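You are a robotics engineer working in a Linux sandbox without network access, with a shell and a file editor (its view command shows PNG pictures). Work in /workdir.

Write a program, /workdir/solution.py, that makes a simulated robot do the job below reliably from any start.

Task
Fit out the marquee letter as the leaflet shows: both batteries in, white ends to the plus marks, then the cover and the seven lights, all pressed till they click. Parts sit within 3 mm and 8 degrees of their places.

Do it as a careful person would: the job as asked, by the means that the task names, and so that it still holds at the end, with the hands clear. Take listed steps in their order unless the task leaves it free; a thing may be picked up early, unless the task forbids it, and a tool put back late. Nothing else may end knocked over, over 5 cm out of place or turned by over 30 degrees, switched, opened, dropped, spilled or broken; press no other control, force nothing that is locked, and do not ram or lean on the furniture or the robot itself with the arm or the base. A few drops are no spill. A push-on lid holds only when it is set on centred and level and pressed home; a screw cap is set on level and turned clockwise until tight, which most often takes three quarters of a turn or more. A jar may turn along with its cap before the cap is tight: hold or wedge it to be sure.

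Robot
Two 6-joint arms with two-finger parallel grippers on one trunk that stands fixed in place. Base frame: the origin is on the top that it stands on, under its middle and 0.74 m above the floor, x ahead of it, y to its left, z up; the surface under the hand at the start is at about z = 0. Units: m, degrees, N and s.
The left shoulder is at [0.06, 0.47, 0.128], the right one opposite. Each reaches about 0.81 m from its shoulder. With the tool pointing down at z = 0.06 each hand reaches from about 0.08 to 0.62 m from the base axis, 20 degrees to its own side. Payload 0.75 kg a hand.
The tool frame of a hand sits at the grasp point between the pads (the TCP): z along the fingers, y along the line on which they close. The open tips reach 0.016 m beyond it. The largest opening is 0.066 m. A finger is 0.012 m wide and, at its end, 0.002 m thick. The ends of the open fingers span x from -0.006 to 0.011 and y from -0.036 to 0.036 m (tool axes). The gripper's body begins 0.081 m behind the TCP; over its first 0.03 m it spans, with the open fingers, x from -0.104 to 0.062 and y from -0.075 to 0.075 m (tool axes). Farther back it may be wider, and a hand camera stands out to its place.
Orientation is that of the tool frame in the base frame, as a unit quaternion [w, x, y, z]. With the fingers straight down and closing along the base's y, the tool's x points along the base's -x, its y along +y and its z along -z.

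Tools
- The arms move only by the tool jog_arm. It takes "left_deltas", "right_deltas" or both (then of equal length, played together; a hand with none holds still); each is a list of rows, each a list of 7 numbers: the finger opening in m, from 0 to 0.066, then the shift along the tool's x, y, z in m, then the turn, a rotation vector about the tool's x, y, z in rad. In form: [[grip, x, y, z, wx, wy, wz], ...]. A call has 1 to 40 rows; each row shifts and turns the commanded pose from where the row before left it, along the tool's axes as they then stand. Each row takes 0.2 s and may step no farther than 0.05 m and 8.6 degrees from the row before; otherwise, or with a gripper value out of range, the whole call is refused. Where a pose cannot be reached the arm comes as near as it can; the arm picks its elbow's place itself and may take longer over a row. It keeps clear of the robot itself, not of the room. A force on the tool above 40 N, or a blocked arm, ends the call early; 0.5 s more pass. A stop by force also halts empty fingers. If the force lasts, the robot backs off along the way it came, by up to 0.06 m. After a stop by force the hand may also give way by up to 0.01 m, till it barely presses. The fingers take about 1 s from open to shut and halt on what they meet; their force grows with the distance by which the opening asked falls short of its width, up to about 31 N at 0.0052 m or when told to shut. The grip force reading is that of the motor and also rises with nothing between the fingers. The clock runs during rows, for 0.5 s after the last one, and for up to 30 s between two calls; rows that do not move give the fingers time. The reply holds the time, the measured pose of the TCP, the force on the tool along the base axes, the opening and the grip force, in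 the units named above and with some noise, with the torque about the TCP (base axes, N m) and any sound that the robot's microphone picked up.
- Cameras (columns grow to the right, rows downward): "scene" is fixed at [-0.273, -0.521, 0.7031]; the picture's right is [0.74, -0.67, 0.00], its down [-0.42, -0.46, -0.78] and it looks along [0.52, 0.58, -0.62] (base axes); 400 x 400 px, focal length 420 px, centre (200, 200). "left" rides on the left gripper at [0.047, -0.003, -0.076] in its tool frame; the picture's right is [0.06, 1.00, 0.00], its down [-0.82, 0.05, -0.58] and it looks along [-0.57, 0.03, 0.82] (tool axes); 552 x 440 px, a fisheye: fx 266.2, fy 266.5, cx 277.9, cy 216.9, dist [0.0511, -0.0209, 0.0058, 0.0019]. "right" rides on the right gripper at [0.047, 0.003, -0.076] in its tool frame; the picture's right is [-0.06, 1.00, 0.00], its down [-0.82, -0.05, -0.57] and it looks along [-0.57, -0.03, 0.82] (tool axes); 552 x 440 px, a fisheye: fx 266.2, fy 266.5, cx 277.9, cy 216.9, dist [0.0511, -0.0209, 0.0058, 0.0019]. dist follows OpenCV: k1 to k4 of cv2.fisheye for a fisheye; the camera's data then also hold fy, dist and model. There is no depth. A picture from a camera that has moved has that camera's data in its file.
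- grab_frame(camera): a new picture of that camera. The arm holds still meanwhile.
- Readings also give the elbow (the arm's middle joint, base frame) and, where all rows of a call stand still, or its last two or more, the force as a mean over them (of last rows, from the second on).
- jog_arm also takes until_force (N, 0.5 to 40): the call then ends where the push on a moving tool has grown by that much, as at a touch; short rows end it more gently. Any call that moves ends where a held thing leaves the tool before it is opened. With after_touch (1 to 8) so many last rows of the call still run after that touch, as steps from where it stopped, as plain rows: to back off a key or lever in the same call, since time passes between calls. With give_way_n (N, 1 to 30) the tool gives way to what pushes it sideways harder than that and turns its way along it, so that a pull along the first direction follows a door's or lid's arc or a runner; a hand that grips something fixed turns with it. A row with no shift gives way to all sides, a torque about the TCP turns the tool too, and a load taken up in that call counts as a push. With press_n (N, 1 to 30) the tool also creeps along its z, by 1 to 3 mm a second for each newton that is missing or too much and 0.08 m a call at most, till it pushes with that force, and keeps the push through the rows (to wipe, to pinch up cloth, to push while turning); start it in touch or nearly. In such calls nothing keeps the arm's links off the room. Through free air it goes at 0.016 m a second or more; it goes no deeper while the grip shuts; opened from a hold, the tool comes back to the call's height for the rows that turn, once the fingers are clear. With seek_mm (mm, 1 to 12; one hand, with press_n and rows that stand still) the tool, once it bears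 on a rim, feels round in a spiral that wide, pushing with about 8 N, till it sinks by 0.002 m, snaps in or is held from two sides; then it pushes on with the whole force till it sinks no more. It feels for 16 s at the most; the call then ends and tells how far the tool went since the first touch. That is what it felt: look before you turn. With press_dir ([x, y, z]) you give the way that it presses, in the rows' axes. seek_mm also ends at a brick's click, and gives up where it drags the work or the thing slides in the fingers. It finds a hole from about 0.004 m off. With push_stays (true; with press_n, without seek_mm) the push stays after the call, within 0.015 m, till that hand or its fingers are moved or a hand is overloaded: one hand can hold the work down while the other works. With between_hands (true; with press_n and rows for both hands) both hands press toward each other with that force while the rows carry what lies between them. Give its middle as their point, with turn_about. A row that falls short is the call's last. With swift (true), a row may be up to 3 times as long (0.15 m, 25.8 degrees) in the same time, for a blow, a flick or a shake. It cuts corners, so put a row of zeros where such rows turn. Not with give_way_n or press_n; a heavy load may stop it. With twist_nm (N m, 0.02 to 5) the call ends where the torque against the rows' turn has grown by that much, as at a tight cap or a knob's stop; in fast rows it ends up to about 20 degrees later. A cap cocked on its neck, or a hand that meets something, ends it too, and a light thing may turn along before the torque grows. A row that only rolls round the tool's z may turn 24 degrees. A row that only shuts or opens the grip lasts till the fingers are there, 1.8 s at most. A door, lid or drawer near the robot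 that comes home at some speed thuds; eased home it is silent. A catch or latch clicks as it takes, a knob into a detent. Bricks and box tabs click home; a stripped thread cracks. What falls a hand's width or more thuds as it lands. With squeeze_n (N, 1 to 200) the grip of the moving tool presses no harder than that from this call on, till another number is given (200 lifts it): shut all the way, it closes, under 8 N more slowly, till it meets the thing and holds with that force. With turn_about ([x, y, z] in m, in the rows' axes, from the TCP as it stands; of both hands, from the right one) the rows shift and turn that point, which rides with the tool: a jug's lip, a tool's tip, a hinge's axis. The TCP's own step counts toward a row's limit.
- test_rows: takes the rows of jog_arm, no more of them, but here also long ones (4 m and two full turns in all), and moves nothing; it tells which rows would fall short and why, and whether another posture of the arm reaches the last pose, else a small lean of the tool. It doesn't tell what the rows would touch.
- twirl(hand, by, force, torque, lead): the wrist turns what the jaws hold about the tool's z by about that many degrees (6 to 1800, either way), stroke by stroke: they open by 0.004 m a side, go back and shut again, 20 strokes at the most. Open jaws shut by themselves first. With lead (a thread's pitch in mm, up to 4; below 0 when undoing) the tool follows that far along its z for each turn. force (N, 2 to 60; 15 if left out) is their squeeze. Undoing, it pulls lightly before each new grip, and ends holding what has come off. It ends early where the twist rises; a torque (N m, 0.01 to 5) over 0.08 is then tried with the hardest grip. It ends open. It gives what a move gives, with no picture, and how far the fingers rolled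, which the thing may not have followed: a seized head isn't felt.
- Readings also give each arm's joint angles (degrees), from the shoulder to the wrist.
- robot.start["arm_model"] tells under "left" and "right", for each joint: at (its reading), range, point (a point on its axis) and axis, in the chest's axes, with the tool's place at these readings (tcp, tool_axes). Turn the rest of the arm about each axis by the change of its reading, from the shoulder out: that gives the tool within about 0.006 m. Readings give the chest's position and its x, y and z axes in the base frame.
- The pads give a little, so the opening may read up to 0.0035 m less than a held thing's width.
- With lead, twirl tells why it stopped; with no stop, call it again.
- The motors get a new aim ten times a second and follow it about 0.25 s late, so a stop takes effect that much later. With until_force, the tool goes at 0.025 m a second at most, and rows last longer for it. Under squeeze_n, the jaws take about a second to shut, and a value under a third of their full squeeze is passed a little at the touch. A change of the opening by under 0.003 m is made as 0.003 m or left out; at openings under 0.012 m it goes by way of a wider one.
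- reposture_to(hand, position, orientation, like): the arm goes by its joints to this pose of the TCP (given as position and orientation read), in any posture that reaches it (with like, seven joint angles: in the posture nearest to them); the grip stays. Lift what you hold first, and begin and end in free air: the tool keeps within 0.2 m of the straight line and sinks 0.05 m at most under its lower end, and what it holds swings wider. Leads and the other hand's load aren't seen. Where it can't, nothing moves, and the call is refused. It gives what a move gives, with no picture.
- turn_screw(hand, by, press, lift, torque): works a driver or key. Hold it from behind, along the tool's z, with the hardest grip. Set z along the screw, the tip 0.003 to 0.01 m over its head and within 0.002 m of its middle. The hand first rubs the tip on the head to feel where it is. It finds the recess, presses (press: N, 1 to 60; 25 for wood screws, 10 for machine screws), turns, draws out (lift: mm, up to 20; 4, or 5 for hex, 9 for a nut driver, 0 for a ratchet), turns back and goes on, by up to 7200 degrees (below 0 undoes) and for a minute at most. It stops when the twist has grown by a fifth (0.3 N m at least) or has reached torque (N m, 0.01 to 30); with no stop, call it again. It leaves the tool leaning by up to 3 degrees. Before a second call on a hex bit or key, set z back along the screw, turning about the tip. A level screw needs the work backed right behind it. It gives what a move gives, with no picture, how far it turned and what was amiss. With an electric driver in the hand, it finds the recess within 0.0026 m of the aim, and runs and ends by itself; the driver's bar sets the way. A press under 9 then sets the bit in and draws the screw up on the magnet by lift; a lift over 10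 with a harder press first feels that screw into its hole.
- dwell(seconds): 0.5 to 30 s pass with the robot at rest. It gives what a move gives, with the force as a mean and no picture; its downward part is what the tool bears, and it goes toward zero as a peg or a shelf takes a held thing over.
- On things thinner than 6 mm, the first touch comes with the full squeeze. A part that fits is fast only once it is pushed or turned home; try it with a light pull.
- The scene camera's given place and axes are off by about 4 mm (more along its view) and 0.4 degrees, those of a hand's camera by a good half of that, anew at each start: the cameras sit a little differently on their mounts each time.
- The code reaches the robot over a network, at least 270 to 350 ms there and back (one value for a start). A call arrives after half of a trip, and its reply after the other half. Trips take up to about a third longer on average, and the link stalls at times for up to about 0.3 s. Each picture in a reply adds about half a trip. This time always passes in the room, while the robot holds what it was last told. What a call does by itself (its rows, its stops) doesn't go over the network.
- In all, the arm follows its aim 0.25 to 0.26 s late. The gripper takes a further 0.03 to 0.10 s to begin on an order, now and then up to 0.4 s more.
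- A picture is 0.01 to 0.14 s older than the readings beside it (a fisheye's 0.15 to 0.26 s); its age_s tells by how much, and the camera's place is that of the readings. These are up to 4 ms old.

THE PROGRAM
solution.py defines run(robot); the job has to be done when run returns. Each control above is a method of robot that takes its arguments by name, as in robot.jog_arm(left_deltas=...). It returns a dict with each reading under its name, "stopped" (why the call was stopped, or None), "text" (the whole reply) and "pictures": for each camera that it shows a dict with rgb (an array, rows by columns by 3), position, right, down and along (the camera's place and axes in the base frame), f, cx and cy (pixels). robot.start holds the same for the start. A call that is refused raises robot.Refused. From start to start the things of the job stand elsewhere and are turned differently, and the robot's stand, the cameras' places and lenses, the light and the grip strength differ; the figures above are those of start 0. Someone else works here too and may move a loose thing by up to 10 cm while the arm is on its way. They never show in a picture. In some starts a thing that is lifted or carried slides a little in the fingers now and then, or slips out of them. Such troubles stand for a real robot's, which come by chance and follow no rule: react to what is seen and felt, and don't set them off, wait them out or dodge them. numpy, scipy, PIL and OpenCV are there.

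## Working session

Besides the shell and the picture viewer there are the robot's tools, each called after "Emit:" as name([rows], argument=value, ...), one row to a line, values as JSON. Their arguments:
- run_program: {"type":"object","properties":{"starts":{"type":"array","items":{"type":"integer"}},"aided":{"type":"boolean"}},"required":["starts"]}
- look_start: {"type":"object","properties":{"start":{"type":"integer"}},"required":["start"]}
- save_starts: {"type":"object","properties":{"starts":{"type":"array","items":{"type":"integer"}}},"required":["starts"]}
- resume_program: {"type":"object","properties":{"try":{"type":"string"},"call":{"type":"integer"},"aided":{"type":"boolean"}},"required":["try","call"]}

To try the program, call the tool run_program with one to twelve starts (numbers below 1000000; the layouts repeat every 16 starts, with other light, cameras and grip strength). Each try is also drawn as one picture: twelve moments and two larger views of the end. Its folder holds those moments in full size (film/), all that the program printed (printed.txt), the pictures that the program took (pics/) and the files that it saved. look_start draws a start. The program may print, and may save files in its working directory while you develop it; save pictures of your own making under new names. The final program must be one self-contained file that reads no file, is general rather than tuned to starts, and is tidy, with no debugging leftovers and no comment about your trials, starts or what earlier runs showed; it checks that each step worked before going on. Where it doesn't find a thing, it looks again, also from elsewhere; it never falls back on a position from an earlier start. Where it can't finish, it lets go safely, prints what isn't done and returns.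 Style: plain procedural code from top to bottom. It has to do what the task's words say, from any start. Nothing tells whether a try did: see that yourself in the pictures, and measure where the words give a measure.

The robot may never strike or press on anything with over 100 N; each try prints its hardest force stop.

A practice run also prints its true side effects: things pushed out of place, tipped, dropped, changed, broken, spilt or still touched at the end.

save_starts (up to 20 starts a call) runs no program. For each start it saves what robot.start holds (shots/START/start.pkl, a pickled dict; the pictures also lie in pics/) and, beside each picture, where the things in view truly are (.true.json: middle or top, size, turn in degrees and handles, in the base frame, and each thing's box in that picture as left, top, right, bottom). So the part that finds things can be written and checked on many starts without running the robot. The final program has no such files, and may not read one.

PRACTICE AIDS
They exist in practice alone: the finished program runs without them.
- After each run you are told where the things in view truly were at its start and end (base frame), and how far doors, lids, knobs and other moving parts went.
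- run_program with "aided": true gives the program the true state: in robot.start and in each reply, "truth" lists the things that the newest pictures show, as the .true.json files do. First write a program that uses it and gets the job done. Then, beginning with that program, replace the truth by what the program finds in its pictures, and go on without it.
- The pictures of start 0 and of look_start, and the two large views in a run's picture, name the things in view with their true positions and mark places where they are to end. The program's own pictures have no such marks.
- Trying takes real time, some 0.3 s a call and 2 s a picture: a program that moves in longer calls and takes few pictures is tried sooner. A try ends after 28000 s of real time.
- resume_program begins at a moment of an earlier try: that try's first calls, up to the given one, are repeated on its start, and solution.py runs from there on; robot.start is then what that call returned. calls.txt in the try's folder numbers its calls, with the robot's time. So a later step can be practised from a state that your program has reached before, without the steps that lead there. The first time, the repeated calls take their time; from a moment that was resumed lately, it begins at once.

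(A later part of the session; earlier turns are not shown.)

```bash
cd /workdir && cat src/10_base.py | sed -n 110,330p
```

```text
                     np.arctan2(m[..., 1, 2], m[..., 0, 2]), np.arccos(np.clip(m[..., 2, 2], -1, 1)),
                     np.arctan2(m[..., 2, 1], -m[..., 2, 0])], -1)


def joint_margin(q):
    return np.minimum(q - JOINT_LOW, JOINT_HIGH - q).min(-1)


def read_pose(hand):
    w, x, y, z = S.reply[hand + "_orientation"]
    return pose(S.reply[hand + "_position"], Rotation.from_quat([x, y, z, w]).as_matrix())


# ---------------------------------------------------------------- where the hands truly are
# Each arm has 19 errors: the shift and tilt of its foot, the zero of each joint, the sag of
# shoulder and elbow, and the shift and turn of its camera on the mount.

ARM_SPREAD = np.r_[[0.005] * 3, rad([0.7, 0.7, 1.5, 1.5, 1.5, 3, 3, 3, 0.4, 0.4]), [0.002] * 3, rad([0.25] * 3)]


def error_axes(hand, reading):
    """Point, direction and share of each turning error of the arm, from its foot outward."""
    _, points, directions = chain(hand, joints(hand, reading))
    levers = norm((reading[:3, 3] - reading[:3, 2] * 0.1 - points[1:3])[:, :2], axis=1) / 0.3 - 1
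    foot = S.shoulder[hand]
    return [(3, foot, X, 1), (4, foot, Y, 1), (5, foot, Z, 1),
            (6, points[1], directions[1], 1), (11, points[1], directions[1], levers[0]),
            (7, points[2], directions[2], 1), (12, points[2], directions[2], levers[1]),
            (8, points[3], directions[3], 1), (9, points[4], directions[4], 1), (10, points[5], directions[5], 1)]


def distortion(hand, reading):
    """The rigid motion that takes the hand from where it is read to where it is."""
    errors = S.errors[hand]
    motion = pose(errors[:3])
    for index, point, direction, share in error_axes(hand, reading):
        axes = turn(direction * errors[index] * share)
        motion = motion @ pose(point - axes @ point, axes)
    return motion


def true_pose(hand):
    reading = read_pose(hand)
    return distortion(hand, reading) @ reading


def reading_for(hand, goal):
    reading = goal
    for _ in range(4):
        reading = inverse(distortion(hand, reading)) @ goal
    return reading


def true_camera(view):
    errors = S.errors[view.hand]
    return distortion(view.hand, view.reading) @ view.read_camera @ pose(errors[13:16], turn(errors[16:]))


def true_tool(view):
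    return distortion(view.hand, view.reading) @ view.reading


def calibrate():
    """Fit the letter's pose and both arms' errors to all the sightings of the letter."""
    count = len(ARM_SPREAD)
    spread = np.r_[1.0, 1.0, 1.0, ARM_SPREAD, ARM_SPREAD]
    for _ in range(4):
        normal = np.diag(spread ** -2.0)
        pull = -normal @ np.r_[0, 0, 0, S.errors["left"], S.errors["right"]]
        for view in S.sightings:
            camera = true_camera(view)
            eye, first = camera[:3, 3], 3 + count * HANDS.index(view.hand)
            slopes = np.zeros((6, len(spread)))
            slopes[:2, :2] = -np.eye(2)
            slopes[:, 2] = -np.r_[np.cross(Z, eye - S.letter[:3, 3]), Z]
            slopes[:3, first:first + 3] = np.eye(3)
            for index, point, direction, share in error_axes(view.hand, view.reading):
                slopes[:, first + index] = np.r_[np.cross(direction, eye - point), direction] * share
            slopes[:3, first + 13:first + 16] = slopes[3:, first + 16:first + 19] = camera[:3, :3]
            miss = difference(S.letter @ view.seen_from, camera)
            weight = view.certainty / (1 + miss @ view.certainty @ miss / max(30.0, 3e4 / len(S.sightings) ** 3))
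            normal += slopes.T @ weight @ slopes
            pull += slopes.T @ weight @ miss
        step = np.linalg.solve(normal, pull)
        S.letter = nudged(S.letter, np.r_[step[:2], 0, 0, 0, step[2]])
        S.errors = {"left": S.errors["left"] + step[3:3 + count], "right": S.errors["right"] + step[3 + count:]}


# ---------------------------------------------------------------- moving

def other_hand(hand):
    return HANDS[hand == "left"]


def listen(reply):
    """Keep the sounds of parts that go home or come out again."""
    for line in reply["text"].splitlines():
        if line.startswith("heard"):
            S.sounds += re.findall("snap|pop", line)
    return reply


def jog(hand, steps, **options):
    rows = [[float(v) for v in (S.opening[hand], *step[:3, 3], *turn_of(step))] for step in steps]
    S.reply = listen(S.robot.jog_arm(**{hand + "_deltas": rows}, **options))
    note_reply()  #dev
    return S.reply["stopped"]


def check_grip(hand, stopped):
    """After a stop or a change in the fingers' opening, see whether they still hold their part."""
    part = S.held
    if part and part.hand == hand and (stopped or S.reply[hand + "_gripper_width"] < part.grip - 0.003):
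        jog(hand, [np.eye(4)] * 4)
        part.grip = S.reply[hand + "_gripper_width"]
        if part.grip < 0.003:
            S.held = None
            raise Trouble("the %s slipped out of the fingers" % NAMES[part.kind])


def play(hand, readings, rest=2, **options):
    """Shift the hand's aim as from each reading to the next, then hold still for some rows; tells of a stop."""
    for before, after in zip(readings, readings[1:]):
        S.slack[hand] = np.clip(S.slack[hand] + joints(hand, after) - joints(hand, before), -JOINT_PLAY, JOINT_PLAY)
    steps = [inverse(a) @ b for a, b in zip(readings, readings[1:])] + [np.eye(4)] * rest
    for first in range(0, len(steps), 40):
        stopped = jog(hand, steps[first:first + 40], **options)
        check_grip(hand, stopped)
        if stopped:
            return True
    return False


def straight(start, end, stride=0.015):
    step = difference(end, start)
    count = int(max(norm(step[:3]) / stride, norm(step[3:]) / 0.13)) + 1
    return [nudged(start, step * i / count) for i in range(count + 1)]


def steer(hand, start, end):
    """Shift the hand's aim as from one set of joint angles to another nearby."""
    return play(hand, straight(chain(hand, start)[0], chain(hand, end)[0]))


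def through_play(hand, turns):
    """The angles by which the joints' aims must first cross their play before the joints turn this way."""
    return np.sign(turns) * np.maximum(0.8 * JOINT_PLAY - np.sign(turns) * S.slack[hand], 0) * (abs(turns) > rad(0.06))


def back_off(hand, away):
    """Leave in a straight line."""
    start = read_pose(hand)
    path = straight(start, reading_for(hand, shifted(true_pose(hand), away)), 0.01)
    lead = through_play(hand, joints(hand, path[1]) - joints(hand, start))
    play(hand, straight(start, chain(hand, joints(hand, start) + lead)[0])
         + [chain(hand, joints(hand, frame) + lead)[0] for frame in path[1:]], rest=3)


def creep(hand, miss, tip):
    """Make good a small shift of a point of the tool and a small turn, sparing the joints that stick."""
    start, slack = joints(hand, read_pose(hand)), S.slack[hand]
    tool, points, directions = chain(hand, start)
    slopes = np.c_[np.cross(directions, place(tool, tip) - points), directions].T
    turns = np.linalg.solve(slopes, np.r_[0, 0, miss[2], 0, 0, 0])
    weighted = slopes.T / np.r_[0.0005, 0.0005, 0.001, rad([1, 1, 1])] ** 2
    turns += np.linalg.solve(weighted @ slopes + np.diag(rad([1, 1, 1, 3, 3, 3]) ** -2), weighted @ (miss - slopes @ turns))
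    turns += through_play(hand, turns)
    if steer(hand, start, start + turns):
        raise Trouble("the %s hand met something" % hand)
    S.slack[hand] = np.clip(slack + turns - (joints(hand, read_pose(hand)) - start), -JOINT_PLAY, JOINT_PLAY)


def approach(hand, goal, away, tip=np.zeros(3)):
    """Bring a point of the tool to where the goal has it, in ever shorter steps, unless it touches something first.

    Gives what is left to go.
    """
    for step, share in enumerate((0.75, 0.5, 0.3, 0.16, 0.07) + (0,) * 10):
        tool = true_pose(hand)
        left = place(goal, tip) - place(tool, tip)
        touches = step > 0 and S.reply[hand + "_contact_force"][2] > 10
        if touches or (step > 5 and norm(left * [1, 1, 0.5]) < 0.0009 + 0.0001 * max(0, step - 9)):
            break
        creep(hand, np.r_[left + away * share, difference(goal, tool)[3:]], tip)
    left = place(goal, tip) - place(true_pose(hand), tip)
    note('approach', step, fmt(-left, 1000), 'a%.1f' % np.degrees(norm(difference(goal, true_pose(hand))[3:])))  #dev
    return left


def springs(hand):
    """How far each joint's aim must lead for each newton of downward push, and the hand's stiffness that way."""
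    tool, points, directions = chain(hand, joints(hand, read_pose(hand)))
    torques = -np.cross(directions, tool[:3, 3] - points)[:, 2]
    return torques / JOINT_STIFFNESS, 1 / (torques ** 2 / JOINT_STIFFNESS).sum()


def push_down(hand, depth):
    """Push straight down by about this depth, harder step by step, till it snaps or jams; then stop pushing."""
    sounds, step, start = len(S.sounds), 0.0025, read_pose(hand)
    aim, wanted, force, gone = joints(hand, start), 0.0, 0.0, 0.0
    aim -= through_play(hand, joints(hand, shifted(start, -Z * step)) - aim)
    trace = []  #dev
    while "snap" not in S.sounds[sounds:] and force < (22 if gone > 0.3 * depth else 9) and gone < depth + 0.005:
        lead, stiffness = springs(hand)
        force, wanted = max(0.0, wanted - gone) * stiffness, wanted + step
        last, aim = aim, joints(hand, shifted(start, -Z * (gone + step))) + lead * force
        if steer(hand, last, aim):
            raise Trouble("the %s hand was stopped in a push" % hand)
        gone = start[2, 3] - read_pose(hand)[2, 3]
        trace.append('%.1f:%.0f' % ((depth - gone) * 1000, S.reply[hand + '_contact_force'][2]))  #dev
    note('push', ' '.join(trace), 'side', fmt((read_pose(hand) - start)[:2, 3], 1000), S.sounds[sounds:])  #dev
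    steer(hand, aim, joints(hand, shifted(start, -Z * gone)) - springs(hand)[0])


def set_fingers(hand, opening):
    S.opening[hand] = opening
    play(hand, [], rest=4)
    return S.reply[hand + "_gripper_width"]
```

```bash
cd /workdir && cat src/80_run.py src/60_plan.py
```

```text
# ---------------------------------------------------------------- the job

def list_jobs():
    """What goes where, in the leaflet's order; a spot is the part's frame in the letter's frame."""
    listed = [("battery", pose([BOX_X + x, 0, 0.048], swing(Z, -Y))) for x in (-0.012, 0.012)]
    listed.append(("cover", pose([BOX_X, 0, BOX_TOP + 0.003], turn(Z * np.pi / 2))))
    listed += [(kind, pose([x, y, SOCKET_TOP + COLLAR_END + 0.0009], UPRIGHT)) for kind, x, y in SOCKETS]
    return [SimpleNamespace(kind=kind, spot=spot, done=False, sounds=[], presses=0) for kind, spot in listed]


def begin(robot):
    S.robot, S.reply, S.sounds, S.jobs = robot, robot.start, [], list_jobs()
    S.letter, S.sightings, S.calibrated = None, [], []
    S.parts, S.held, S.tried, S.surveys, S.surveyed = [], None, [], 0, False
    chest = pose(robot.start["chest position"], np.array(robot.start["chest axes"]).T)
    S.shoulder = {hand: place(chest, robot.start["arm_model"][hand]["point"][1]) for hand in HANDS}
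    S.mount = {hand: inverse(read_pose(hand)) @ read_camera(robot.start["pictures"][hand]) for hand in HANDS}
    S.errors = {hand: np.zeros(len(ARM_SPREAD)) for hand in HANDS}
    S.opening = {hand: WIDEST for hand in HANDS}
    S.slack = {hand: np.zeros(6) for hand in HANDS}


def bring(job, parts, dearest):
    """Take a part that is in the way, else the handiest, and set it in or lay it down anew; gives the hand that did it."""
    target = S.letter @ job.spot
    on_letter = [part for part in parts if ground(part.frame[:3, 3]) >= FACE_TOP]
    if on_letter and plan_grasp(on_letter, None, np.inf):
        parts = on_letter
    direct = plan_grasp(parts, target, dearest)
    grasp = direct or plan_grasp(parts, None, np.inf)
    if grasp is None:
        if job.kind != "cover":
            rake(parts)
        raise Trouble("no %s could be gripped where it lay" % NAMES[job.kind])
    note('=====', job.kind, grasp.hand, 'cost %.1f' % grasp.cost, 'direct' if direct else 'RELAY', 'call', S.robot.n)  #dev
    take(grasp)
    if direct:
        set_in(job.spot)
    else:
        lay_down(target)
    return grasp.hand


def try_job(job, dearest):
    """One try at a job: it is done once its part has snapped in and is seen or felt in its place."""
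    target = S.letter @ job.spot
    parts = [part for part in S.parts if part.kind == job.kind]
    if has_snapped() or (job.presses < 2 and any(is_started(part, target) for part in parts)):
        job.presses += 1
        in_place = press_home(job)
        if has_snapped() and not in_place:
            S.sounds.clear()
            raise Trouble("the %s is not in its place" % NAMES[job.kind])
    elif parts:
        job.presses = 0
        hand = bring(job, parts, dearest)
        in_place = has_snapped() and looks_seated(job, [look(hand)])
    else:
        raise Trouble("no %s is to be seen" % NAMES[job.kind])
    job.done = in_place and has_snapped()
    if job.done:
        S.parts = [part for part in S.parts if norm(part.frame[:3, 3] - target[:3, 3]) > 0.012]
    elif S.sounds[-1:] == ["pop"] and job.presses == 0:
        raise Trouble("a part was heard to come loose")


def do_job(job):
    """Try till the job is done, looking the table over anew after any trouble."""
    S.sounds = job.sounds
    for attempt in range(12):
        try:
            if S.held:
                let_go(S.letter @ job.spot)
            if not S.surveyed:
                survey()
            try_job(job, GOOD_COST + attempt)
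        except (Trouble, S.robot.Refused) as trouble:
            print(trouble)
            S.surveyed = False
        if job.done:
            return
    raise Trouble("the %s would not go in" % NAMES[job.kind])


def inspect():
    """Look at the finished letter; a part that is not seen in its place, or may have come loose, is not done."""
    park("left")
    S.opening["right"] = WIDEST
    views = look_at("right", place(S.letter, [(0.04, -0.04, FACE_TOP), (0.04, 0.04, FACE_TOP), (-0.06, 0, FACE_TOP)]), 0.2)
    loosened = any("pop" in job.sounds for job in S.jobs)
    for job in S.jobs:
        if job.kind != "battery" and (loosened or not looks_seated(job, views)):
            job.done = False


def finish():
    """Let go, take both hands clear and tell what is not done."""
    for hand in HANDS:
        try:
            if S.held:
                let_go(S.letter @ next(job.spot for job in S.jobs if not job.done))
            park(hand)
        except (Trouble, S.robot.Refused) as trouble:
            print(trouble)
    missing = [NAMES[job.kind] for job in S.jobs if not job.done]
    print("not fitted: " + ", ".join(missing) if missing else "all parts are fitted")


def run(robot):
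    begin(robot)
    try:
        for job in S.jobs:
            do_job(job)
        inspect()
        for job in S.jobs:
            if not job.done:
                do_job(job)
    except (Trouble, robot.Refused) as trouble:
        print(trouble)
    finish()


# ---------------------------------------------------------------- planning a grasp

GOOD_COST = 5.0
TIP_X = 0.0015
RAKE = 0.025
BETWEEN_CLIPS = 0.006
GRIPPER_CORNERS = np.array([(-0.1, 0, -0.11), (0.06, 0, -0.1), (0, -0.07, -0.1), (0, 0.07, -0.1)])


def width_of(kind, in_hand):
    if kind == "cover":
        return 2 * HANDLE[1]
    if abs(in_hand[1, 2]) > 0.8:
        return 2 * CELL_HALF if kind == "battery" else GLOBE + STEM_END
    return 2 * (CELL if kind == "battery" else GLOBE)


def holds(kind):
    """Ways to hold a part: its frame in the tool's frame, and how badly each suits carrying and pushing."""
    if kind == "cover":
        return [(pose([TIP_X, 0, 0.012], turn(Y * rad(180 + pitch))) @ pose(-Z * 0.007), 0.0, abs(pitch) / 15)
                for pitch in (0, -10, 10, -20, 20, -35, 35)]
    ways, offsets = [], (TIP_X, -0.002, 0.005)
    if kind == "battery":
        shifts = (0, -0.0035, 0.0035, -0.009, 0.009, -0.016, 0.016)
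        for end, pitch, shift in product((90, -90), (0, -10, 10, -20, 20, -35, 35), shifts):
            in_hand = pose([TIP_X, 0, 0.0125], turn(Y * rad(end + pitch))) @ pose(Z * shift)
            ways.append((in_hand, abs(shift) * 50, abs(pitch) / 10 + abs(shift) * 300))
        return ways + [(pose([x, 0, 0.011], swing(Z, side * Y)), 4, 9) for side in (-1, 1) for x in offsets]
    pitches = (42, 35, 49, 28, 56, 63, 77, 92, 107, 135, 160, 20, 10, 0, -20, -35, -45, -55, -65, -77, -92, -107, -135, -160)
    for pitch, skew, depth in product(pitches, (0, -12, 12, -25, 25), (0.01, 0.0125)):
        weak = max(0, abs(pitch - 42) - 4) / 15 if pitch > 0 else 3 + abs(pitch) / 30
        in_hand = pose([TIP_X, 0, depth], turn(Y * rad(pitch)) @ turn(X * rad(skew)))
        ways.append((in_hand, abs(skew) / 10 + (depth - 0.01) * 300, weak + 9 * (abs(pitch) > 65 or abs(skew) > 12)))
    return ways + [(pose([x, side * 0.0085, 0.008], turn(X * side * rad(80))), 5, 9) for side in (-1, 1) for x in offsets]


def tools_for(kind, frame, in_hand):
    """The tool poses that have the part at this frame, whichever way it is spun about its own axis."""
    angles = rad(np.arange(0, 360, 180 if kind == "cover" else 5 if kind == "battery" else 10))
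    spins = np.tile(np.eye(4), (len(angles), 1, 1))
    spins[:, :3, :3] = Rotation.from_rotvec(angles[:, None] * Z).as_matrix()
    return frame @ spins @ inverse(in_hand)


def strain(hand, tools, pushing):
    """How awkward each pose is: near a joint's stop or the arm's own foot, lopsided, or twisting the forearm in a push."""
    q = joints(hand, tools)
    margin = joint_margin(q)
    cost = 3 * np.exp(-margin / rad(7)) + (tools[:, 2, 1] / 0.25) ** 2 * (not pushing)
    corners = np.einsum("nij,mj->nmi", tools[:, :3, :3], GRIPPER_CORNERS) + tools[:, None, :3, 3]
    cost += np.clip((0.142 - rod_distance(corners, S.shoulder[hand] * [1, 1, 0], S.shoulder[hand]).min(1)) * 500, 0, 5)
    if pushing:
        outward = np.c_[np.cos(q[:, 0]), np.sin(q[:, 0])]
        cost += 4 * (tools[:, 0, 2] * outward[:, 1] - tools[:, 1, 2] * outward[:, 0]) ** 2
    return np.where((margin > rad(3)) & (tools[:, 2, 2] < -0.35) & (cost < 9), cost, np.inf)


def best_tool(hand, tools, cost, opening, rods, least):
    """Of these poses, the cheapest with room to come in, to work and to go out again."""
    usable = np.flatnonzero(np.isfinite(cost))
    tools, cost = tools[usable], cost[usable]
    if not len(tools):
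        return np.inf, None
    stages = np.tile(tools, (6, 1, 1, 1))
    for stage, (back, up) in zip(stages, ((0, 0), (0, 0.008), (0.015, 0), (0.05, 0), (0, 0.025), (0, 0.05))):
        stage[:, :3, 3] += Z * up - tools[:, :3, 2] * back
    gaps = clearance(hand, stages.reshape(-1, 4, 4), hand_balls(opening), rods).reshape(6, -1)
    cost = cost + 3 * np.exp(-np.maximum(gaps[1:].min(0), 0) / 0.003) + np.exp(-np.maximum(gaps[0] - least, 0) / 0.001)
    cost[gaps.min(0) < least] = np.inf
    return cost.min(), tools[cost.argmin()]


def alike(tools, tool):
    """Which of the poses are turned by less than 13 degrees from the one."""
    return np.einsum("nij,ij->n", tools[:, :3, :3], tool[:3, :3]) > 2.95


def way_to_take(hand, part, in_hand):
    """Cost, tool pose and finger opening for taking the part with this hold."""
    tools = tools_for(part.kind, part.frame, in_hand)
    cost, rods = strain(hand, tools, False), room_rods(part)
    for tried in S.tried:
        cost += 2.5 * (alike(tools, tried) & (norm(tools[:, :3, 3] - tried[:3, 3], axis=1) < 0.008))
    for spare, dislike in ((0.012, 0), (0.006, 1.5)):
        opening = width_of(part.kind, in_hand) + spare
        total, tool = best_tool(hand, tools, cost + dislike, opening, rods, 0.0)
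        if total < np.inf:
            break
    return total, tool, opening


def way_to_put(hand, part, in_hand, target, spins=slice(None)):
    """Cost and tool pose for setting the part at the target with this hold.

    A battery must be held by its middle: nearer its ends, the fingers would wedge in the box's clips.
    """
    if part.kind == "battery" and abs(place(inverse(in_hand), [TIP_X, 0, 0.0125])[2]) > BETWEEN_CLIPS:
        return np.inf, None
    tools = tools_for(part.kind, target, in_hand)[spins]
    return best_tool(hand, tools, strain(hand, tools, True), width_of(part.kind, in_hand) + 0.003, room_rods(part),
                     -0.003 if part.kind == "battery" else 0.0)


def plan_grasp(parts, target, dearest):
    """The best way to take one of the parts such that it can be pushed in at the target, if one is given."""
    options = []
    for hand in HANDS:
        for in_hand, loose, weak in holds(parts[0].kind):
            dislike = loose if target is None else loose + weak
            if dislike < dearest:
                putting = 0 if target is None else strain(hand, tools_for(parts[0].kind, target, in_hand), True).min()
                options += [(dislike + putting + strain(hand, tools_for(part.kind, part.frame, in_hand), False).min(),
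                             dislike, part, hand, in_hand) for part in parts if dislike + putting < dearest]
    best = None
    for least, dislike, part, hand, in_hand in sorted(options, key=lambda option: option[0]):
        if least + 0.7 * (best is not None) >= dearest:
            break
        cost, tool, opening = way_to_take(hand, part, in_hand)
        cost += dislike
        if cost < dearest and target is not None:
            cost += way_to_put(hand, part, in_hand, target)[0]
        if cost < dearest:
            dearest, best = cost, SimpleNamespace(cost=cost, part=part, hand=hand, in_hand=in_hand, tool=tool, opening=opening)
    return best


def plan_rake(part):
    """A tool pose with one fingertip behind a round part that is hemmed in, and the way to drag it clear."""
    middle, radius, opening = part.frame[:3, 3], CELL if part.kind == "battery" else GLOBE, 0.03
    rods, balls, best = room_rods(part), part_balls(part.kind, part.frame), SimpleNamespace(cost=np.inf)
    for heading in range(0, 360, 15):
        way = turn(Z * rad(heading)) @ X
        gaps = [(room_distance(balls[:, :3] + Z * 0.004 + way * far, rods) - balls[:, 3]).min()
                for far in (0, 0.005, 0.012, RAKE)]
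        if abs(way @ part.frame[:3, 2]) > 0.5 or min(gaps) < gaps[0] - 0.0005:
            continue
        tools, dislikes = [], []
        for side, pitch, roll, rise in product((-1, 1), (0, -15, 15, -30, 30), (0, -12, 12, -22, 22), rad([10, 25, 38, 50])):
            axes = downward(heading + 90 * side, pitch, roll)
            tip = middle - way * (radius * np.cos(rise) + 0.0005) + Z * radius * np.sin(rise)
            tools.append(pose(tip - axes @ [TIP_X, side * opening / 2, 0.016], axes))
            dislikes.append(6 * rise + abs(pitch) / 30 - 300 * room_distance(middle[None] + way * RAKE + Z * 0.012, rods)[0])
        tools = np.array(tools)
        for hand in HANDS:
            free = np.minimum(*(clearance(hand, pose(way * far) @ tools, hand_balls(opening), rods)
                                for far in (RAKE / 2, RAKE))) > 0
            cost, tool = best_tool(hand, tools[free], (strain(hand, tools, True) + dislikes)[free], opening, rods, 0.0)
            if cost < best.cost:
                best = SimpleNamespace(cost=cost, part=part, hand=hand, tool=tool, opening=opening, way=way)
    return best


def resting_frames(part, tilt):
    """Places on the board, clear of everything, where the part could lie with this tilt, in every heading."""
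    spots = place(S.letter, [(x, y, BOARD_TOP) for x in np.linspace(-0.09, 0.09, 7) for y in np.linspace(-0.255, 0.255, 18)])
    room = room_distance(spots + Z * 0.05, room_rods(part))
    around = [turn(Z * angle) @ X * reach for angle in rad(np.arange(0, 360, 30)) for reach in (0.015, 0.03, 0.043)]
    flat = [max(ground(spot + offset) for offset in around) for spot in spots]
    axes = turn(Y * (tilt + {"battery": np.pi / 2, "cover": 0.0}.get(part.kind, np.pi / 2 - LIGHT_SLOPE)))
    height = max(radius - z for _, _, z, radius in part_balls(part.kind, pose(axes=axes))) - 0.001 * (part.kind not in LIGHTS)
    return [pose(spot + Z * height, turn(Z * yaw) @ axes) for spot, gap, top in zip(spots, room, flat)
            if gap > 0.045 and top <= BOARD_TOP for yaw in rad(np.arange(0, 360, 30))]


def plan_rest(part, target, tilt):
    """A tool pose that lays the held part down where it can well be taken for the target."""
    frames, kind, options = resting_frames(part, tilt), part.kind, []
    if not frames:
        return None
    usual = [in_hand for in_hand, loose, weak in holds(kind) if loose + weak < 0.01]
    for hand in HANDS:
        for in_hand in usual:
            putting = strain(hand, tools_for(kind, target, in_hand), True).min()
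            options.append([putting + strain(hand, tools_for(kind, frame, in_hand), False).min() for frame in frames])
    least = np.min(options, 0) + [strain(part.hand, tools_for(kind, frame, part.in_hand), False).min() for frame in frames]
    best, dearest = None, np.inf
    for index in np.argsort(least)[:40]:
        if least[index] + 2.5 >= dearest:
            break
        tools = tools_for(kind, frames[index], part.in_hand)
        cost, tool = best_tool(part.hand, tools, strain(part.hand, tools, False), width_of(kind, part.in_hand) + 0.008,
                               room_rods(part), -0.001)
        if cost < dearest:
            grasp = plan_grasp([SimpleNamespace(kind=kind, frame=frames[index])], target, GOOD_COST)
            cost += grasp.cost if grasp else 20
            if cost < dearest:
                best, dearest = tool, cost
    note('rest', len(frames), dearest)  #dev
    return best
```

```bash
cd /workdir && python -c "
import cv2,numpy as np
r='runs/034_start114/pics/'
ims=[cv2.imread(r+n) for n in ('096_left.png','099_left.png','119_left.png')]
ims.append(cv2.resize(cv2.imread('runs/034_start114/film/08_247s.png'),(552,440)))
cv2.imwrite('/tmp/a.png',cv2.resize(np.vstack([np.hstack(ims[:2]),np.hstack(ims[2:])]),None,fx=1.4,fy=1.4))
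"; ls runs/034_start114/pics | grep png | sed -n 25,45p
```

```text
069_left.png
072_left.png
074_left.png
076_left.png
079_left.png
081_left.png
083_left.png
086_left.png
096_left.png
099_left.png
119_left.png
123_right.png
145_right.png
147_right.png
149_right.png
151_right.png
153_right.png
155_right.png
158_right.png
161_left.png
163_left.png
```

View /tmp/a.png

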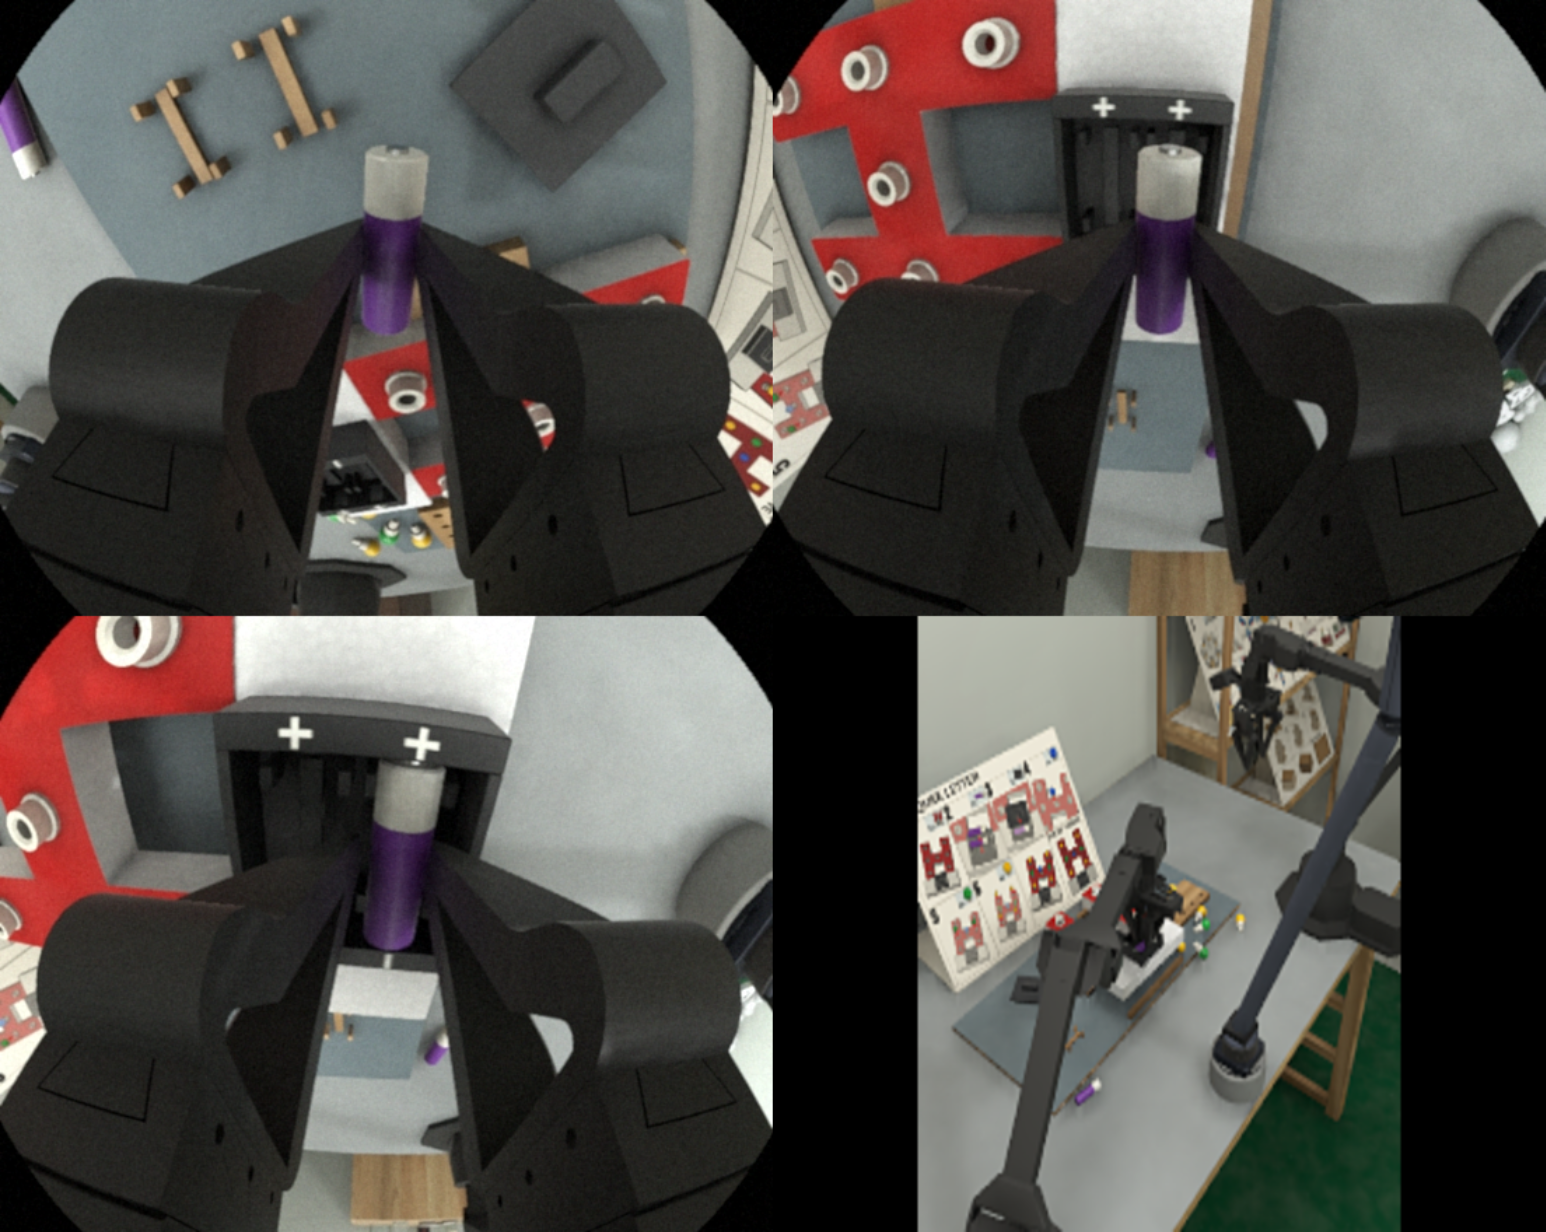

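```bash
cd /workdir && cp solution.py dev/solution_034.py && cat > solution.py <<'E'
import numpy as np, cv2
def run(robot):
    print(robot.start['text'])
    for t in robot.start.get('truth',[]): 
        if 'batt' in str(t) or 'letter' in str(t): print(t)
    for cam in ('left','scene'):
        r=robot.grab_frame(camera=cam)
        for t in r.get('truth',[]):
            if 'purple' in str(t) or 'letter' in str(t): print(t)
E
sed -n 1,60p src/20_letter.py; sed -n 1,110p src/40_room.py
```

```text
# ---------------------------------------------------------------- pictures

def project(view, camera, points):
    local = (points - camera[:3, 3]) @ camera[:3, :3]
    off_axis = np.hypot(local[..., 0], local[..., 1]) + 1e-12
    angle = np.arctan2(off_axis, local[..., 2])
    radius = angle * np.polyval(view.lens, angle ** 2)
    return local[..., :2] * (radius / off_axis)[..., None] * view.focal + view.centre


def rays(view, camera, pixels):
    flat = (pixels - view.centre) / view.focal
    radius = angle = norm(flat, axis=-1, keepdims=True)
    for _ in range(6):
        angle = radius / np.polyval(view.lens, angle ** 2)
    return np.concatenate([unit(flat) * np.sin(angle), np.cos(angle)], -1) @ camera[:3, :3].T


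def sample(image, pixels, outside=0.0):
    if image.ndim == 3:
        return np.stack([sample(image[..., i], pixels, outside) for i in range(image.shape[2])], -1)
    return map_coordinates(image, [pixels[..., 1], pixels[..., 0]], np.float32, order=1, cval=outside)


def hidden(view, pixels):
    return sample(view.blind, pixels, 1.0) > 0


def channel(rgb, name, tone=None):
    """A grey value in which things of the named colour stand out; white and dark may be given as a tone."""
    if name == "dark":
        ratios = np.log((rgb + 8) / (tone + 8))
        brighter = ratios.mean(-1, keepdims=True)
        return -70 * np.sqrt(0.003 + np.maximum(brighter[..., 0], 0) ** 2 + 25 * ((ratios - brighter) ** 2).sum(-1))
    if name == "white" and tone is not None:
        grey = (rgb - tone).mean(-1, keepdims=True)
        return -np.sqrt(16 + grey[..., 0] ** 2 + 3 * ((rgb - tone - grey) ** 2).sum(-1))
    if name == "white":
        return rgb.min(-1)
    return rgb @ np.array({"red": (1, -0.5, -0.5), "pale": (0, 0.5, 0.5), "yellow": (0, 1, -1), "green": (-0.6, 1, -0.4),
                           "blue": (-0.5, -0.5, 1), "battery": (0.5, -1, 0.5)}[name], np.float32)


def blind_spots(view):
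    """The pixels that show the hand's own fingers, or nothing."""
    rows, columns = np.indices(view.rgb.shape[:2])
    blind = (np.hypot(columns - view.centre[0], rows - view.centre[1]) > 288).astype(np.uint8)
    camera = inverse(true_tool(view)) @ true_camera(view)
    for side in (-1, 1):
        for near, far in zip(FINGER, FINGER[1:]):
            corners = [(x, side * (view.width / 2 + y), z) for z, low, high, thick in (near, far)
                       for x in np.linspace(low, high, 4) for y in np.linspace(0, thick, 4)]
            outline = cv2.convexHull(project(view, camera, np.array(corners)).round().astype(np.int32))
            cv2.fillConvexPoly(blind, outline, 1)
    return cv2.dilate(blind, np.ones((7, 7), np.uint8))


def read_camera(picture):


# ---------------------------------------------------------------- keeping clear

# Blocks in the letter's frame: x from, x to, y from, y to, top.
BLOCKS = [(-0.134, 0.136, -0.3, 0.3, BOARD_TOP), (-0.072, 0.002, -0.267, -0.135, 0.023),
          (-0.117, -0.049, -0.092, 0.092, FACE_TOP), (0.012, 0.056, -0.03, 0.03, FACE_TOP),
          (-0.049, 0.117, 0.03, 0.076, FACE_TOP), (-0.049, 0.117, -0.076, -0.03, FACE_TOP),
          (-0.029, 0.041, 0.076, 0.097, 0.023), (-0.029, 0.041, -0.097, -0.076, 0.023),
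          (0.117, 0.127, 0.036, 0.07, 0.023), (0.117, 0.127, -0.07, -0.036, 0.023),
          (-0.127, -0.117, -0.085, 0.085, 0.023)]
BLOCKS += [(BOX_X + x - 0.0015, BOX_X + x + 0.0015, -0.034, 0.034, BOX_TOP) for x in (-0.0275, 0.0275)]
BLOCKS += [(BOX_X - 0.029, BOX_X + 0.029, y - 0.004, y + 0.004, BOX_TOP) for y in (-0.03, 0.03)]
BLOCKS += [(x - 0.0105, x + 0.0105, y - 0.003, y + 0.003, 0.023) for x in (-0.024, -0.069) for y in (0.168, 0.202)]
BLOCKS += [(x - 0.003, x + 0.003, 0.165, 0.205, 0.015) for x in (-0.024, -0.069)]
RACK_HOLES = [(-0.013, -0.167 - 0.034 * i) for i in range(3)] + [(-0.057, -0.15 - 0.034 * i) for i in range(4)]
LEAFLET_FOOT, LEAFLET_LEAN, LEAFLET_TOP = 0.145, rad(27), 0.27
FAR = 0.08


def ground(point):
    """The height of what lies under a point."""
    x, y, _ = place(inverse(S.letter), point)
    return max([0.0] + [top for x0, x1, y0, y1, top in BLOCKS if x0 <= x <= x1 and y0 <= y <= y1])


def part_rods(kind, frame):
    """A part as rods with round ends: two points and a radius."""
    if kind == "battery":
        rods = [(-Z * 0.019, Z * 0.019, 0.008)]
    elif kind == "cover":
        rods = [(np.array([-0.03, y, -0.003]), np.array([0.03, y, -0.003]), 0.006) for y in np.linspace(-0.025, 0.025, 6)]
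        rods.append((np.array([-0.01, 0, 0.006]), np.array([0.01, 0, 0.006]), 0.008))
    else:
        rods = [(Z * 0, Z * 0, GLOBE), (Z * 0.009, Z * 0.014, COLLAR), (Z * 0.018, Z * (STEM_END - STEM), STEM)]
    return [(place(frame, a), place(frame, b), radius) for a, b, radius in rods]


def part_balls(kind, frame):
    """A part as balls: rows of x, y, z and radius."""
    return np.array([[*point, radius] for a, b, radius in part_rods(kind, frame)
                     for point in np.linspace(a, b, int(norm(b - a) / 0.009) + 2)])


def hand_balls(opening):
    """The hand as balls in the tool's frame, with more to spare the farther from the fingertips."""
    balls = []
    for side in (-1, 1):
        for z in (0.0155, 0.012, 0.008, 0.003, -0.003, -0.01, -0.017, -0.024, -0.031):
            low, high, thick = (np.interp(-z, [-row[0] for row in FINGER], [row[i] for row in FINGER]) for i in (1, 2, 3))
            corners = [(x, y) for x in np.linspace(low + 0.0005, high - 0.0005, 3) for y in (0, thick - 0.001)]
            flanks = [(x, y) for x in (low, high) for y in np.linspace(0, thick - 0.001, int(thick / 0.007) + 2)[1:-1]]
            balls += [(x, side * (opening / 2 + 0.0008 + y), z, 0.0005 + 0.06 * (0.016 - z)) for x, y in corners + flanks]
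        balls += [(0, side * (opening / 2 + y), z, 0.022) for y in (0.02, 0.032) for z in (-0.05, -0.07)]
    balls += [(x, y, -0.098, 0.022) for x in (-0.045, -0.015, 0.015) for y in np.linspace(-0.06, 0.06, 6)]
    balls += [(x, y, -0.11, 0.026) for x in (-0.085, -0.06) for y in (-0.015, 0.015)]
    balls += [(0.047, y, z, 0.02) for y in (-0.006, 0.006) for z in (-0.084, -0.1)]
    balls += [(0, 0, z, 0.05) for z in (-0.14, -0.17, -0.2)]
    return np.array(balls)


def rod_distance(points, a, b):
    along = b - a
    share = np.clip(((points - a) * along).sum(-1) / ((along * along).sum(-1) + 1e-12), 0, 1)
    return norm(points - a - share[..., None] * along, axis=-1)


def elbows(hand, q):
    upper = q[..., 1] + ELBOW_OFFSET
    return S.shoulder[hand] + UPPER_ARM * np.stack([np.sin(upper) * np.cos(q[..., 0]), np.sin(upper) * np.sin(q[..., 0]),
                                                    np.cos(upper)], -1)


def other_arm(hand):
    other = other_hand(hand)
    tool = true_pose(other)
    elbow, wrist = elbows(other, joints(other, tool)), place(tool, -Z * HAND_LENGTH)
    return [(S.shoulder[other], elbow, 0.07), (elbow, wrist, 0.07), (wrist, place(tool, -Z * 0.08), 0.13)]


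def room_distance(points, rods):
    """How far each point is from the table, the blocks and the rods, up to FAR."""
    distance = np.minimum(points[:, 2], FAR)
    low, high = points.min(0) - FAR, points.max(0) + FAR
    if S.letter is not None:
        local = place(inverse(S.letter), points)
        sheet = (LEAFLET_FOOT - local[:, 0]) * np.cos(LEAFLET_LEAN) + local[:, 2] * np.sin(LEAFLET_LEAN)
        distance = np.minimum(distance, np.maximum(sheet, local[:, 2] - LEAFLET_TOP))
        near = np.flatnonzero(local[:, 2] < BOX_TOP + FAR)
        x, y, z = local[near].T
        for x0, x1, y0, y1, top in BLOCKS:
            gaps = np.stack([np.maximum(x0 - x, x - x1), np.maximum(y0 - y, y - y1), z - top])
            distance[near] = np.minimum(distance[near], norm(np.maximum(gaps, 0), axis=0) + np.minimum(gaps.max(0), 0))
    for a, b, radius in rods:
        if (np.maximum(a, b) + radius > low).all() and (np.minimum(a, b) - radius < high).all():
            near = np.flatnonzero(points[:, 2] < max(a[2], b[2]) + radius + FAR)
            distance[near] = np.minimum(distance[near], rod_distance(points[near], a, b) - radius)
    return distance


def fitted_parts():
    return [SimpleNamespace(kind=job.kind, frame=S.letter @ job.spot) for job in S.jobs if job.done]


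def room_rods(but=None):
    """The trunk, the arms' feet, the sockets, and the parts but one."""
    rods = [(Z * 0.0, Z * 0.04, 0.058), (Z * 0.04, np.array([-0.12, 0, 0.6]), 0.04)]
    for shoulder in S.shoulder.values():
        foot = shoulder * [1, 1, 0]
        rods += [(foot, shoulder, 0.093), (foot - Z * 0.14, foot - Z * 0.14, 0.19)]
```

Emit:
resume_program(try="034_start114", call=90, aided=true)

```text
start 114: the program ran to its end; ended at 245 s after 2 calls; force stops 0; side effects: marquee cell is still touched; marquee letter is still touched; picture: runs/035_start114/film.png
truly, at the start (base frame, m): purple battery middle [0.188, 0.187, 0.007], turned -100.0 degrees; purple battery middle [0.337, 0.087, 0.018], turned 68.0 degrees; battery cover middle [0.412, 0.108, 0.021], turned 31.0 degrees; yellow globe light middle [0.243, -0.151, 0.02], turned -86.0 degrees; yellow globe light middle [0.329, -0.251, 0.032], turned -90.0 degrees; yellow globe light middle [0.254, -0.253, 0.02], turned 142.0 degrees; yellow globe light middle [0.176, -0.298, 0.009], turned -141.0 degrees; green globe light middle [0.201, -0.179, 0.015], turned 164.0 degrees; green globe light middle [0.231, -0.227, 0.02], turned 7.0 degrees; blue globe light middle [0.366, -0.209, 0.02], turned 149.0 degrees; red marquee letter middle [0.342, -0.05, 0.034], turned -90.0 degrees; marquee work board middle [0.343, -0.05, 0.012], turned -90.0 degrees; marquee leaflet middle [0.617, -0.023, 0.133], turned -94.0 degrees
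truly, at the end (base frame, m): purple battery middle [0.188, 0.187, 0.007], turned -100.0 degrees; purple battery middle [0.246, -0.049, 0.047], turned -91.0 degrees; battery cover middle [0.412, 0.108, 0.021], turned 31.0 degrees; yellow globe light middle [0.243, -0.151, 0.02], turned -86.0 degrees; yellow globe light middle [0.329, -0.251, 0.032], turned -90.0 degrees; yellow globe light middle [0.254, -0.253, 0.02], turned 142.0 degrees; yellow globe light middle [0.176, -0.298, 0.009], turned -141.0 degrees; green globe light middle [0.201, -0.179, 0.015], turned 164.0 degrees; green globe light middle [0.231, -0.227, 0.02], turned 7.0 degrees; blue globe light middle [0.366, -0.209, 0.02], turned 149.0 degrees; red marquee letter middle [0.341, -0.05, 0.036], turned -90.0 degrees; marquee work board middle [0.343, -0.05, 0.012], turned -90.0 degrees; marquee leaflet middle [0.617, -0.023, 0.133], turned -94.0 degrees
t: 244.1
left_position: [0.253, -0.037, 0.0553]
left_orientation: [0.049, -0.705, 0.706, 0.041]
left_contact_force: [3.0, -7.8, 5.2]
left_mean force: [4.22, -10.49, 6.43]
left_wrist_torque: [-0.18, 0.06, 0.05]
left_gripper_width: 0.0167
left_grip_force: 0.0
left_joint angles: [70.3, 49.3, 0.0, 45.5, -3.1, 91.7, 160.2]
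left_elbow: [0.15, 0.2191, 0.2781]
right_position: [0.2639, -0.4651, 0.2369]
right_orientation: [-0.011, 0.0, 1.0, 0.023]
right_contact_force: [0.5, -0.7, 0.7]
right_mean force: [-0.06, 0.34, -0.08]
right_wrist_torque: [0.01, 0.03, 0.03]
right_gripper_width: 0.066
right_grip_force: 0.0
right_joint angles: [-1.3, -28.5, 0.0, 115.4, 2.7, 94.5, -1.1]
right_elbow: [-0.0311, -0.4679, 0.4199]
left joints allow a turn about the tool's z of: [330.0, -10.0]
chest position: [0.0001, 0.0, 0.128]
chest axes: [[1.0, 0.0, 0.0], [0.0, 1.0, 0.0], [0.0, 0.0, 1.0]]
{'name': 'purple battery', 'centre': [0.188, 0.187, 0.007], 'size': [0.05, 0.014, 0.014], 'yaw': -100.0, 'tilt': 0, 'foot_top_z': [0.0, 0.014]}
{'name': 'purple battery', 'centre': [0.246, -0.049, 0.047], 'size': [0.05, 0.014, 0.014], 'yaw': -91.0, 'tilt': 5, 'foot_top_z': [0.039, 0.056]}
{'name': 'battery cover', 'centre': [0.412, 0.108, 0.021], 'size': [0.068, 0.058, 0.019], 'yaw': 31.0, 'tilt': 0, 'foot_top_z': [0.011, 0.03]}
{'name': 'red marquee letter', 'centre': [0.341, -0.05, 0.036], 'size': [0.184, 0.234, 0.046], 'yaw': -90.0, 'tilt': 2, 'foot_top_z': [0.009, 0.063]}
{'name': 'purple battery', 'centre': [0.188, 0.187, 0.007], 'size': [0.05, 0.014, 0.014], 'yaw': -100.0, 'tilt': 0, 'foot_top_z': [0.0, 0.014]}
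{'name': 'purple battery', 'centre': [0.246, -0.049, 0.047], 'size': [0.05, 0.014, 0.014], 'yaw': -91.0, 'tilt': 5, 'foot_top_z': [0.039, 0.056]}
{'name': 'red marquee letter', 'centre': [0.341, -0.05, 0.036], 'size': [0.184, 0.234, 0.046], 'yaw': -90.0, 'tilt': 2, 'foot_top_z': [0.009, 0.063]}
{'name': 'purple battery', 'centre': [0.188, 0.187, 0.007], 'size': [0.05, 0.014, 0.014], 'yaw': -100.0, 'tilt': 0, 'foot_top_z': [0.0, 0.014]}
{'name': 'purple battery', 'centre': [0.246, -0.049, 0.047], 'size': [0.05, 0.014, 0.014], 'yaw': -91.0, 'tilt': 5, 'foot_top_z': [0.039, 0.056]}
{'name': 'red marquee letter', 'centre': [0.341, -0.05, 0.036], 'size': [0.184, 0.234, 0.046], 'yaw': -90.0, 'tilt': 2, 'foot_top_z': [0.009, 0.064]}
```

```bash
cd /workdir && cat > solution.py <<'E'
import numpy as np, cv2
def run(robot):
    s=robot.start
    print(' | '.join(l for l in s['text'].split('\n') if l.startswith(('left_pos','left_ori','left_mean','left_wr','left_grip','left_joint','heard'))))
    for cam in ('left',):
        r=robot.grab_frame(camera=cam)
        for t in r.get('truth',[]):
            if ('purple' in str(t) and t['centre'][2]>0.03) or 'letter' in str(t): print(t['centre'],t['yaw'],t['tilt'],t['foot_top_z'])
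E
grep -n "FINGER =" -A4 src/*.py; grep -n "^BOX_X\|^CELL\|BOX_TOP *[,=].*=" src/*.py; cat runs/034_start114/printed.txt | head -3; ls runs/035_start114 runs/035_start114/pics
```

```text
src/20_letter.py:102:FINGER = [(0.016, -0.0045, 0.0075, 0.002), (-0.03, -0.01, 0.015, 0.021), (-0.055, -0.016, 0.031, 0.05),
src/20_letter.py-103-          (-0.081, -0.016, 0.031, 0.05)]
src/20_letter.py-104-
src/20_letter.py-105-# In the letter's frame: origin on the table under its middle, x from the battery box to the H's top.
src/20_letter.py-106-BOARD_TOP, FACE_TOP, SOCKET_TOP, BOX_TOP = 0.011, 0.035, 0.045, 0.0565
src/20_letter.py:110:BOX_X = -0.0822
src/30_parts.py:9:CELL, CELL_HALF, CELL_BAND = 0.007, 0.0245, 0.0105
the battery is not in its place
the letter is not where it was
no clear way for the right hand
runs/035_start114:
calls.txt
film
film.png
pics
printed.txt
solution.py

runs/035_start114/pics:
118_left.json
118_left.png
120_scene.json
120_scene.png
```

Emit:
resume_program(try="034_start114", call=84, aided=true)

```text
start 114: the program ran to its end; ended at 236 s after 1 calls; force stops 0; side effects: marquee cell is still touched; picture: runs/036_start114/film.png
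truly, at the start (base frame, m): purple battery middle [0.188, 0.187, 0.007], turned -100.0 degrees; purple battery middle [0.337, 0.087, 0.018], turned 68.0 degrees; battery cover middle [0.412, 0.108, 0.021], turned 31.0 degrees; yellow globe light middle [0.243, -0.151, 0.02], turned -86.0 degrees; yellow globe light middle [0.329, -0.251, 0.032], turned -90.0 degrees; yellow globe light middle [0.254, -0.253, 0.02], turned 142.0 degrees; yellow globe light middle [0.176, -0.298, 0.009], turned -141.0 degrees; green globe light middle [0.201, -0.179, 0.015], turned 164.0 degrees; green globe light middle [0.231, -0.227, 0.02], turned 7.0 degrees; blue globe light middle [0.366, -0.209, 0.02], turned 149.0 degrees; red marquee letter middle [0.342, -0.05, 0.034], turned -90.0 degrees; marquee work board middle [0.343, -0.05, 0.012], turned -90.0 degrees; marquee leaflet middle [0.617, -0.023, 0.133], turned -94.0 degrees
truly, at the end (base frame, m): purple battery middle [0.188, 0.187, 0.007], turned -100.0 degrees; purple battery middle [0.247, -0.049, 0.052], turned -90.0 degrees; battery cover middle [0.412, 0.108, 0.021], turned 31.0 degrees; yellow globe light middle [0.243, -0.151, 0.02], turned -86.0 degrees; yellow globe light middle [0.329, -0.251, 0.032], turned -90.0 degrees; yellow globe light middle [0.254, -0.253, 0.02], turned 142.0 degrees; yellow globe light middle [0.176, -0.298, 0.009], turned -141.0 degrees; green globe light middle [0.201, -0.179, 0.015], turned 164.0 degrees; green globe light middle [0.231, -0.227, 0.02], turned 7.0 degrees; blue globe light middle [0.366, -0.209, 0.02], turned 149.0 degrees; red marquee letter middle [0.342, -0.049, 0.034], turned -90.0 degrees; marquee work board middle [0.343, -0.05, 0.012], turned -90.0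 degrees; marquee leaflet middle [0.617, -0.023, 0.133], turned -94.0 degrees
left_position: [0.2526, -0.0391, 0.0631] | left_orientation: [0.05, -0.703, 0.709, 0.037] | left_mean force: [0.11, 1.42, 9.9] | left_wrist_torque: [-0.3, 0.0, -0.06] | left_gripper_width: 0.0129 | left_grip_force: 23.9 | left_joint angles: [70.5, 49.3, 0.0, 44.0, -3.3, 92.9, 160.0]
[0.247, -0.049, 0.052] -90.0 12 [0.04, 0.064]
[0.342, -0.049, 0.034] -90.0 0 [0.011, 0.057]
```

Emit:
resume_program(try="034_start114", call=87, aided=true)

```text
start 114: the program ran to its end; ended at 240 s after 1 calls; force stops 0; side effects: marquee cell is still touched; marquee letter is still touched; picture: runs/037_start114/film.png
truly, at the start (base frame, m): purple battery middle [0.188, 0.187, 0.007], turned -100.0 degrees; purple battery middle [0.337, 0.087, 0.018], turned 68.0 degrees; battery cover middle [0.412, 0.108, 0.021], turned 31.0 degrees; yellow globe light middle [0.243, -0.151, 0.02], turned -86.0 degrees; yellow globe light middle [0.329, -0.251, 0.032], turned -90.0 degrees; yellow globe light middle [0.254, -0.253, 0.02], turned 142.0 degrees; yellow globe light middle [0.176, -0.298, 0.009], turned -141.0 degrees; green globe light middle [0.201, -0.179, 0.015], turned 164.0 degrees; green globe light middle [0.231, -0.227, 0.02], turned 7.0 degrees; blue globe light middle [0.366, -0.209, 0.02], turned 149.0 degrees; red marquee letter middle [0.342, -0.05, 0.034], turned -90.0 degrees; marquee work board middle [0.343, -0.05, 0.012], turned -90.0 degrees; marquee leaflet middle [0.617, -0.023, 0.133], turned -94.0 degrees
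truly, at the end (base frame, m): purple battery middle [0.188, 0.187, 0.007], turned -100.0 degrees; purple battery middle [0.247, -0.049, 0.049], turned -90.0 degrees; battery cover middle [0.412, 0.108, 0.021], turned 31.0 degrees; yellow globe light middle [0.243, -0.151, 0.02], turned -86.0 degrees; yellow globe light middle [0.329, -0.251, 0.032], turned -90.0 degrees; yellow globe light middle [0.254, -0.253, 0.02], turned 142.0 degrees; yellow globe light middle [0.176, -0.298, 0.009], turned -141.0 degrees; green globe light middle [0.201, -0.179, 0.015], turned 164.0 degrees; green globe light middle [0.231, -0.227, 0.02], turned 7.0 degrees; blue globe light middle [0.366, -0.209, 0.02], turned 149.0 degrees; red marquee letter middle [0.342, -0.049, 0.033], turned -90.0 degrees; marquee work board middle [0.343, -0.05, 0.012], turned -90.0 degrees; marquee leaflet middle [0.617, -0.023, 0.133], turned -94.0 degrees
left_position: [0.2527, -0.0388, 0.0597] | left_orientation: [0.05, -0.703, 0.709, 0.037] | left_mean force: [3.34, -7.04, 13.54] | left_wrist_torque: [-0.11, 0.04, -0.05] | left_gripper_width: 0.0129 | left_grip_force: 23.9 | left_joint angles: [70.5, 49.3, 0.0, 44.6, -3.3, 92.2, 160.0]
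[0.247, -0.049, 0.049] -90.0 6 [0.04, 0.059]
[0.342, -0.049, 0.034] -90.0 0 [0.011, 0.057]
```

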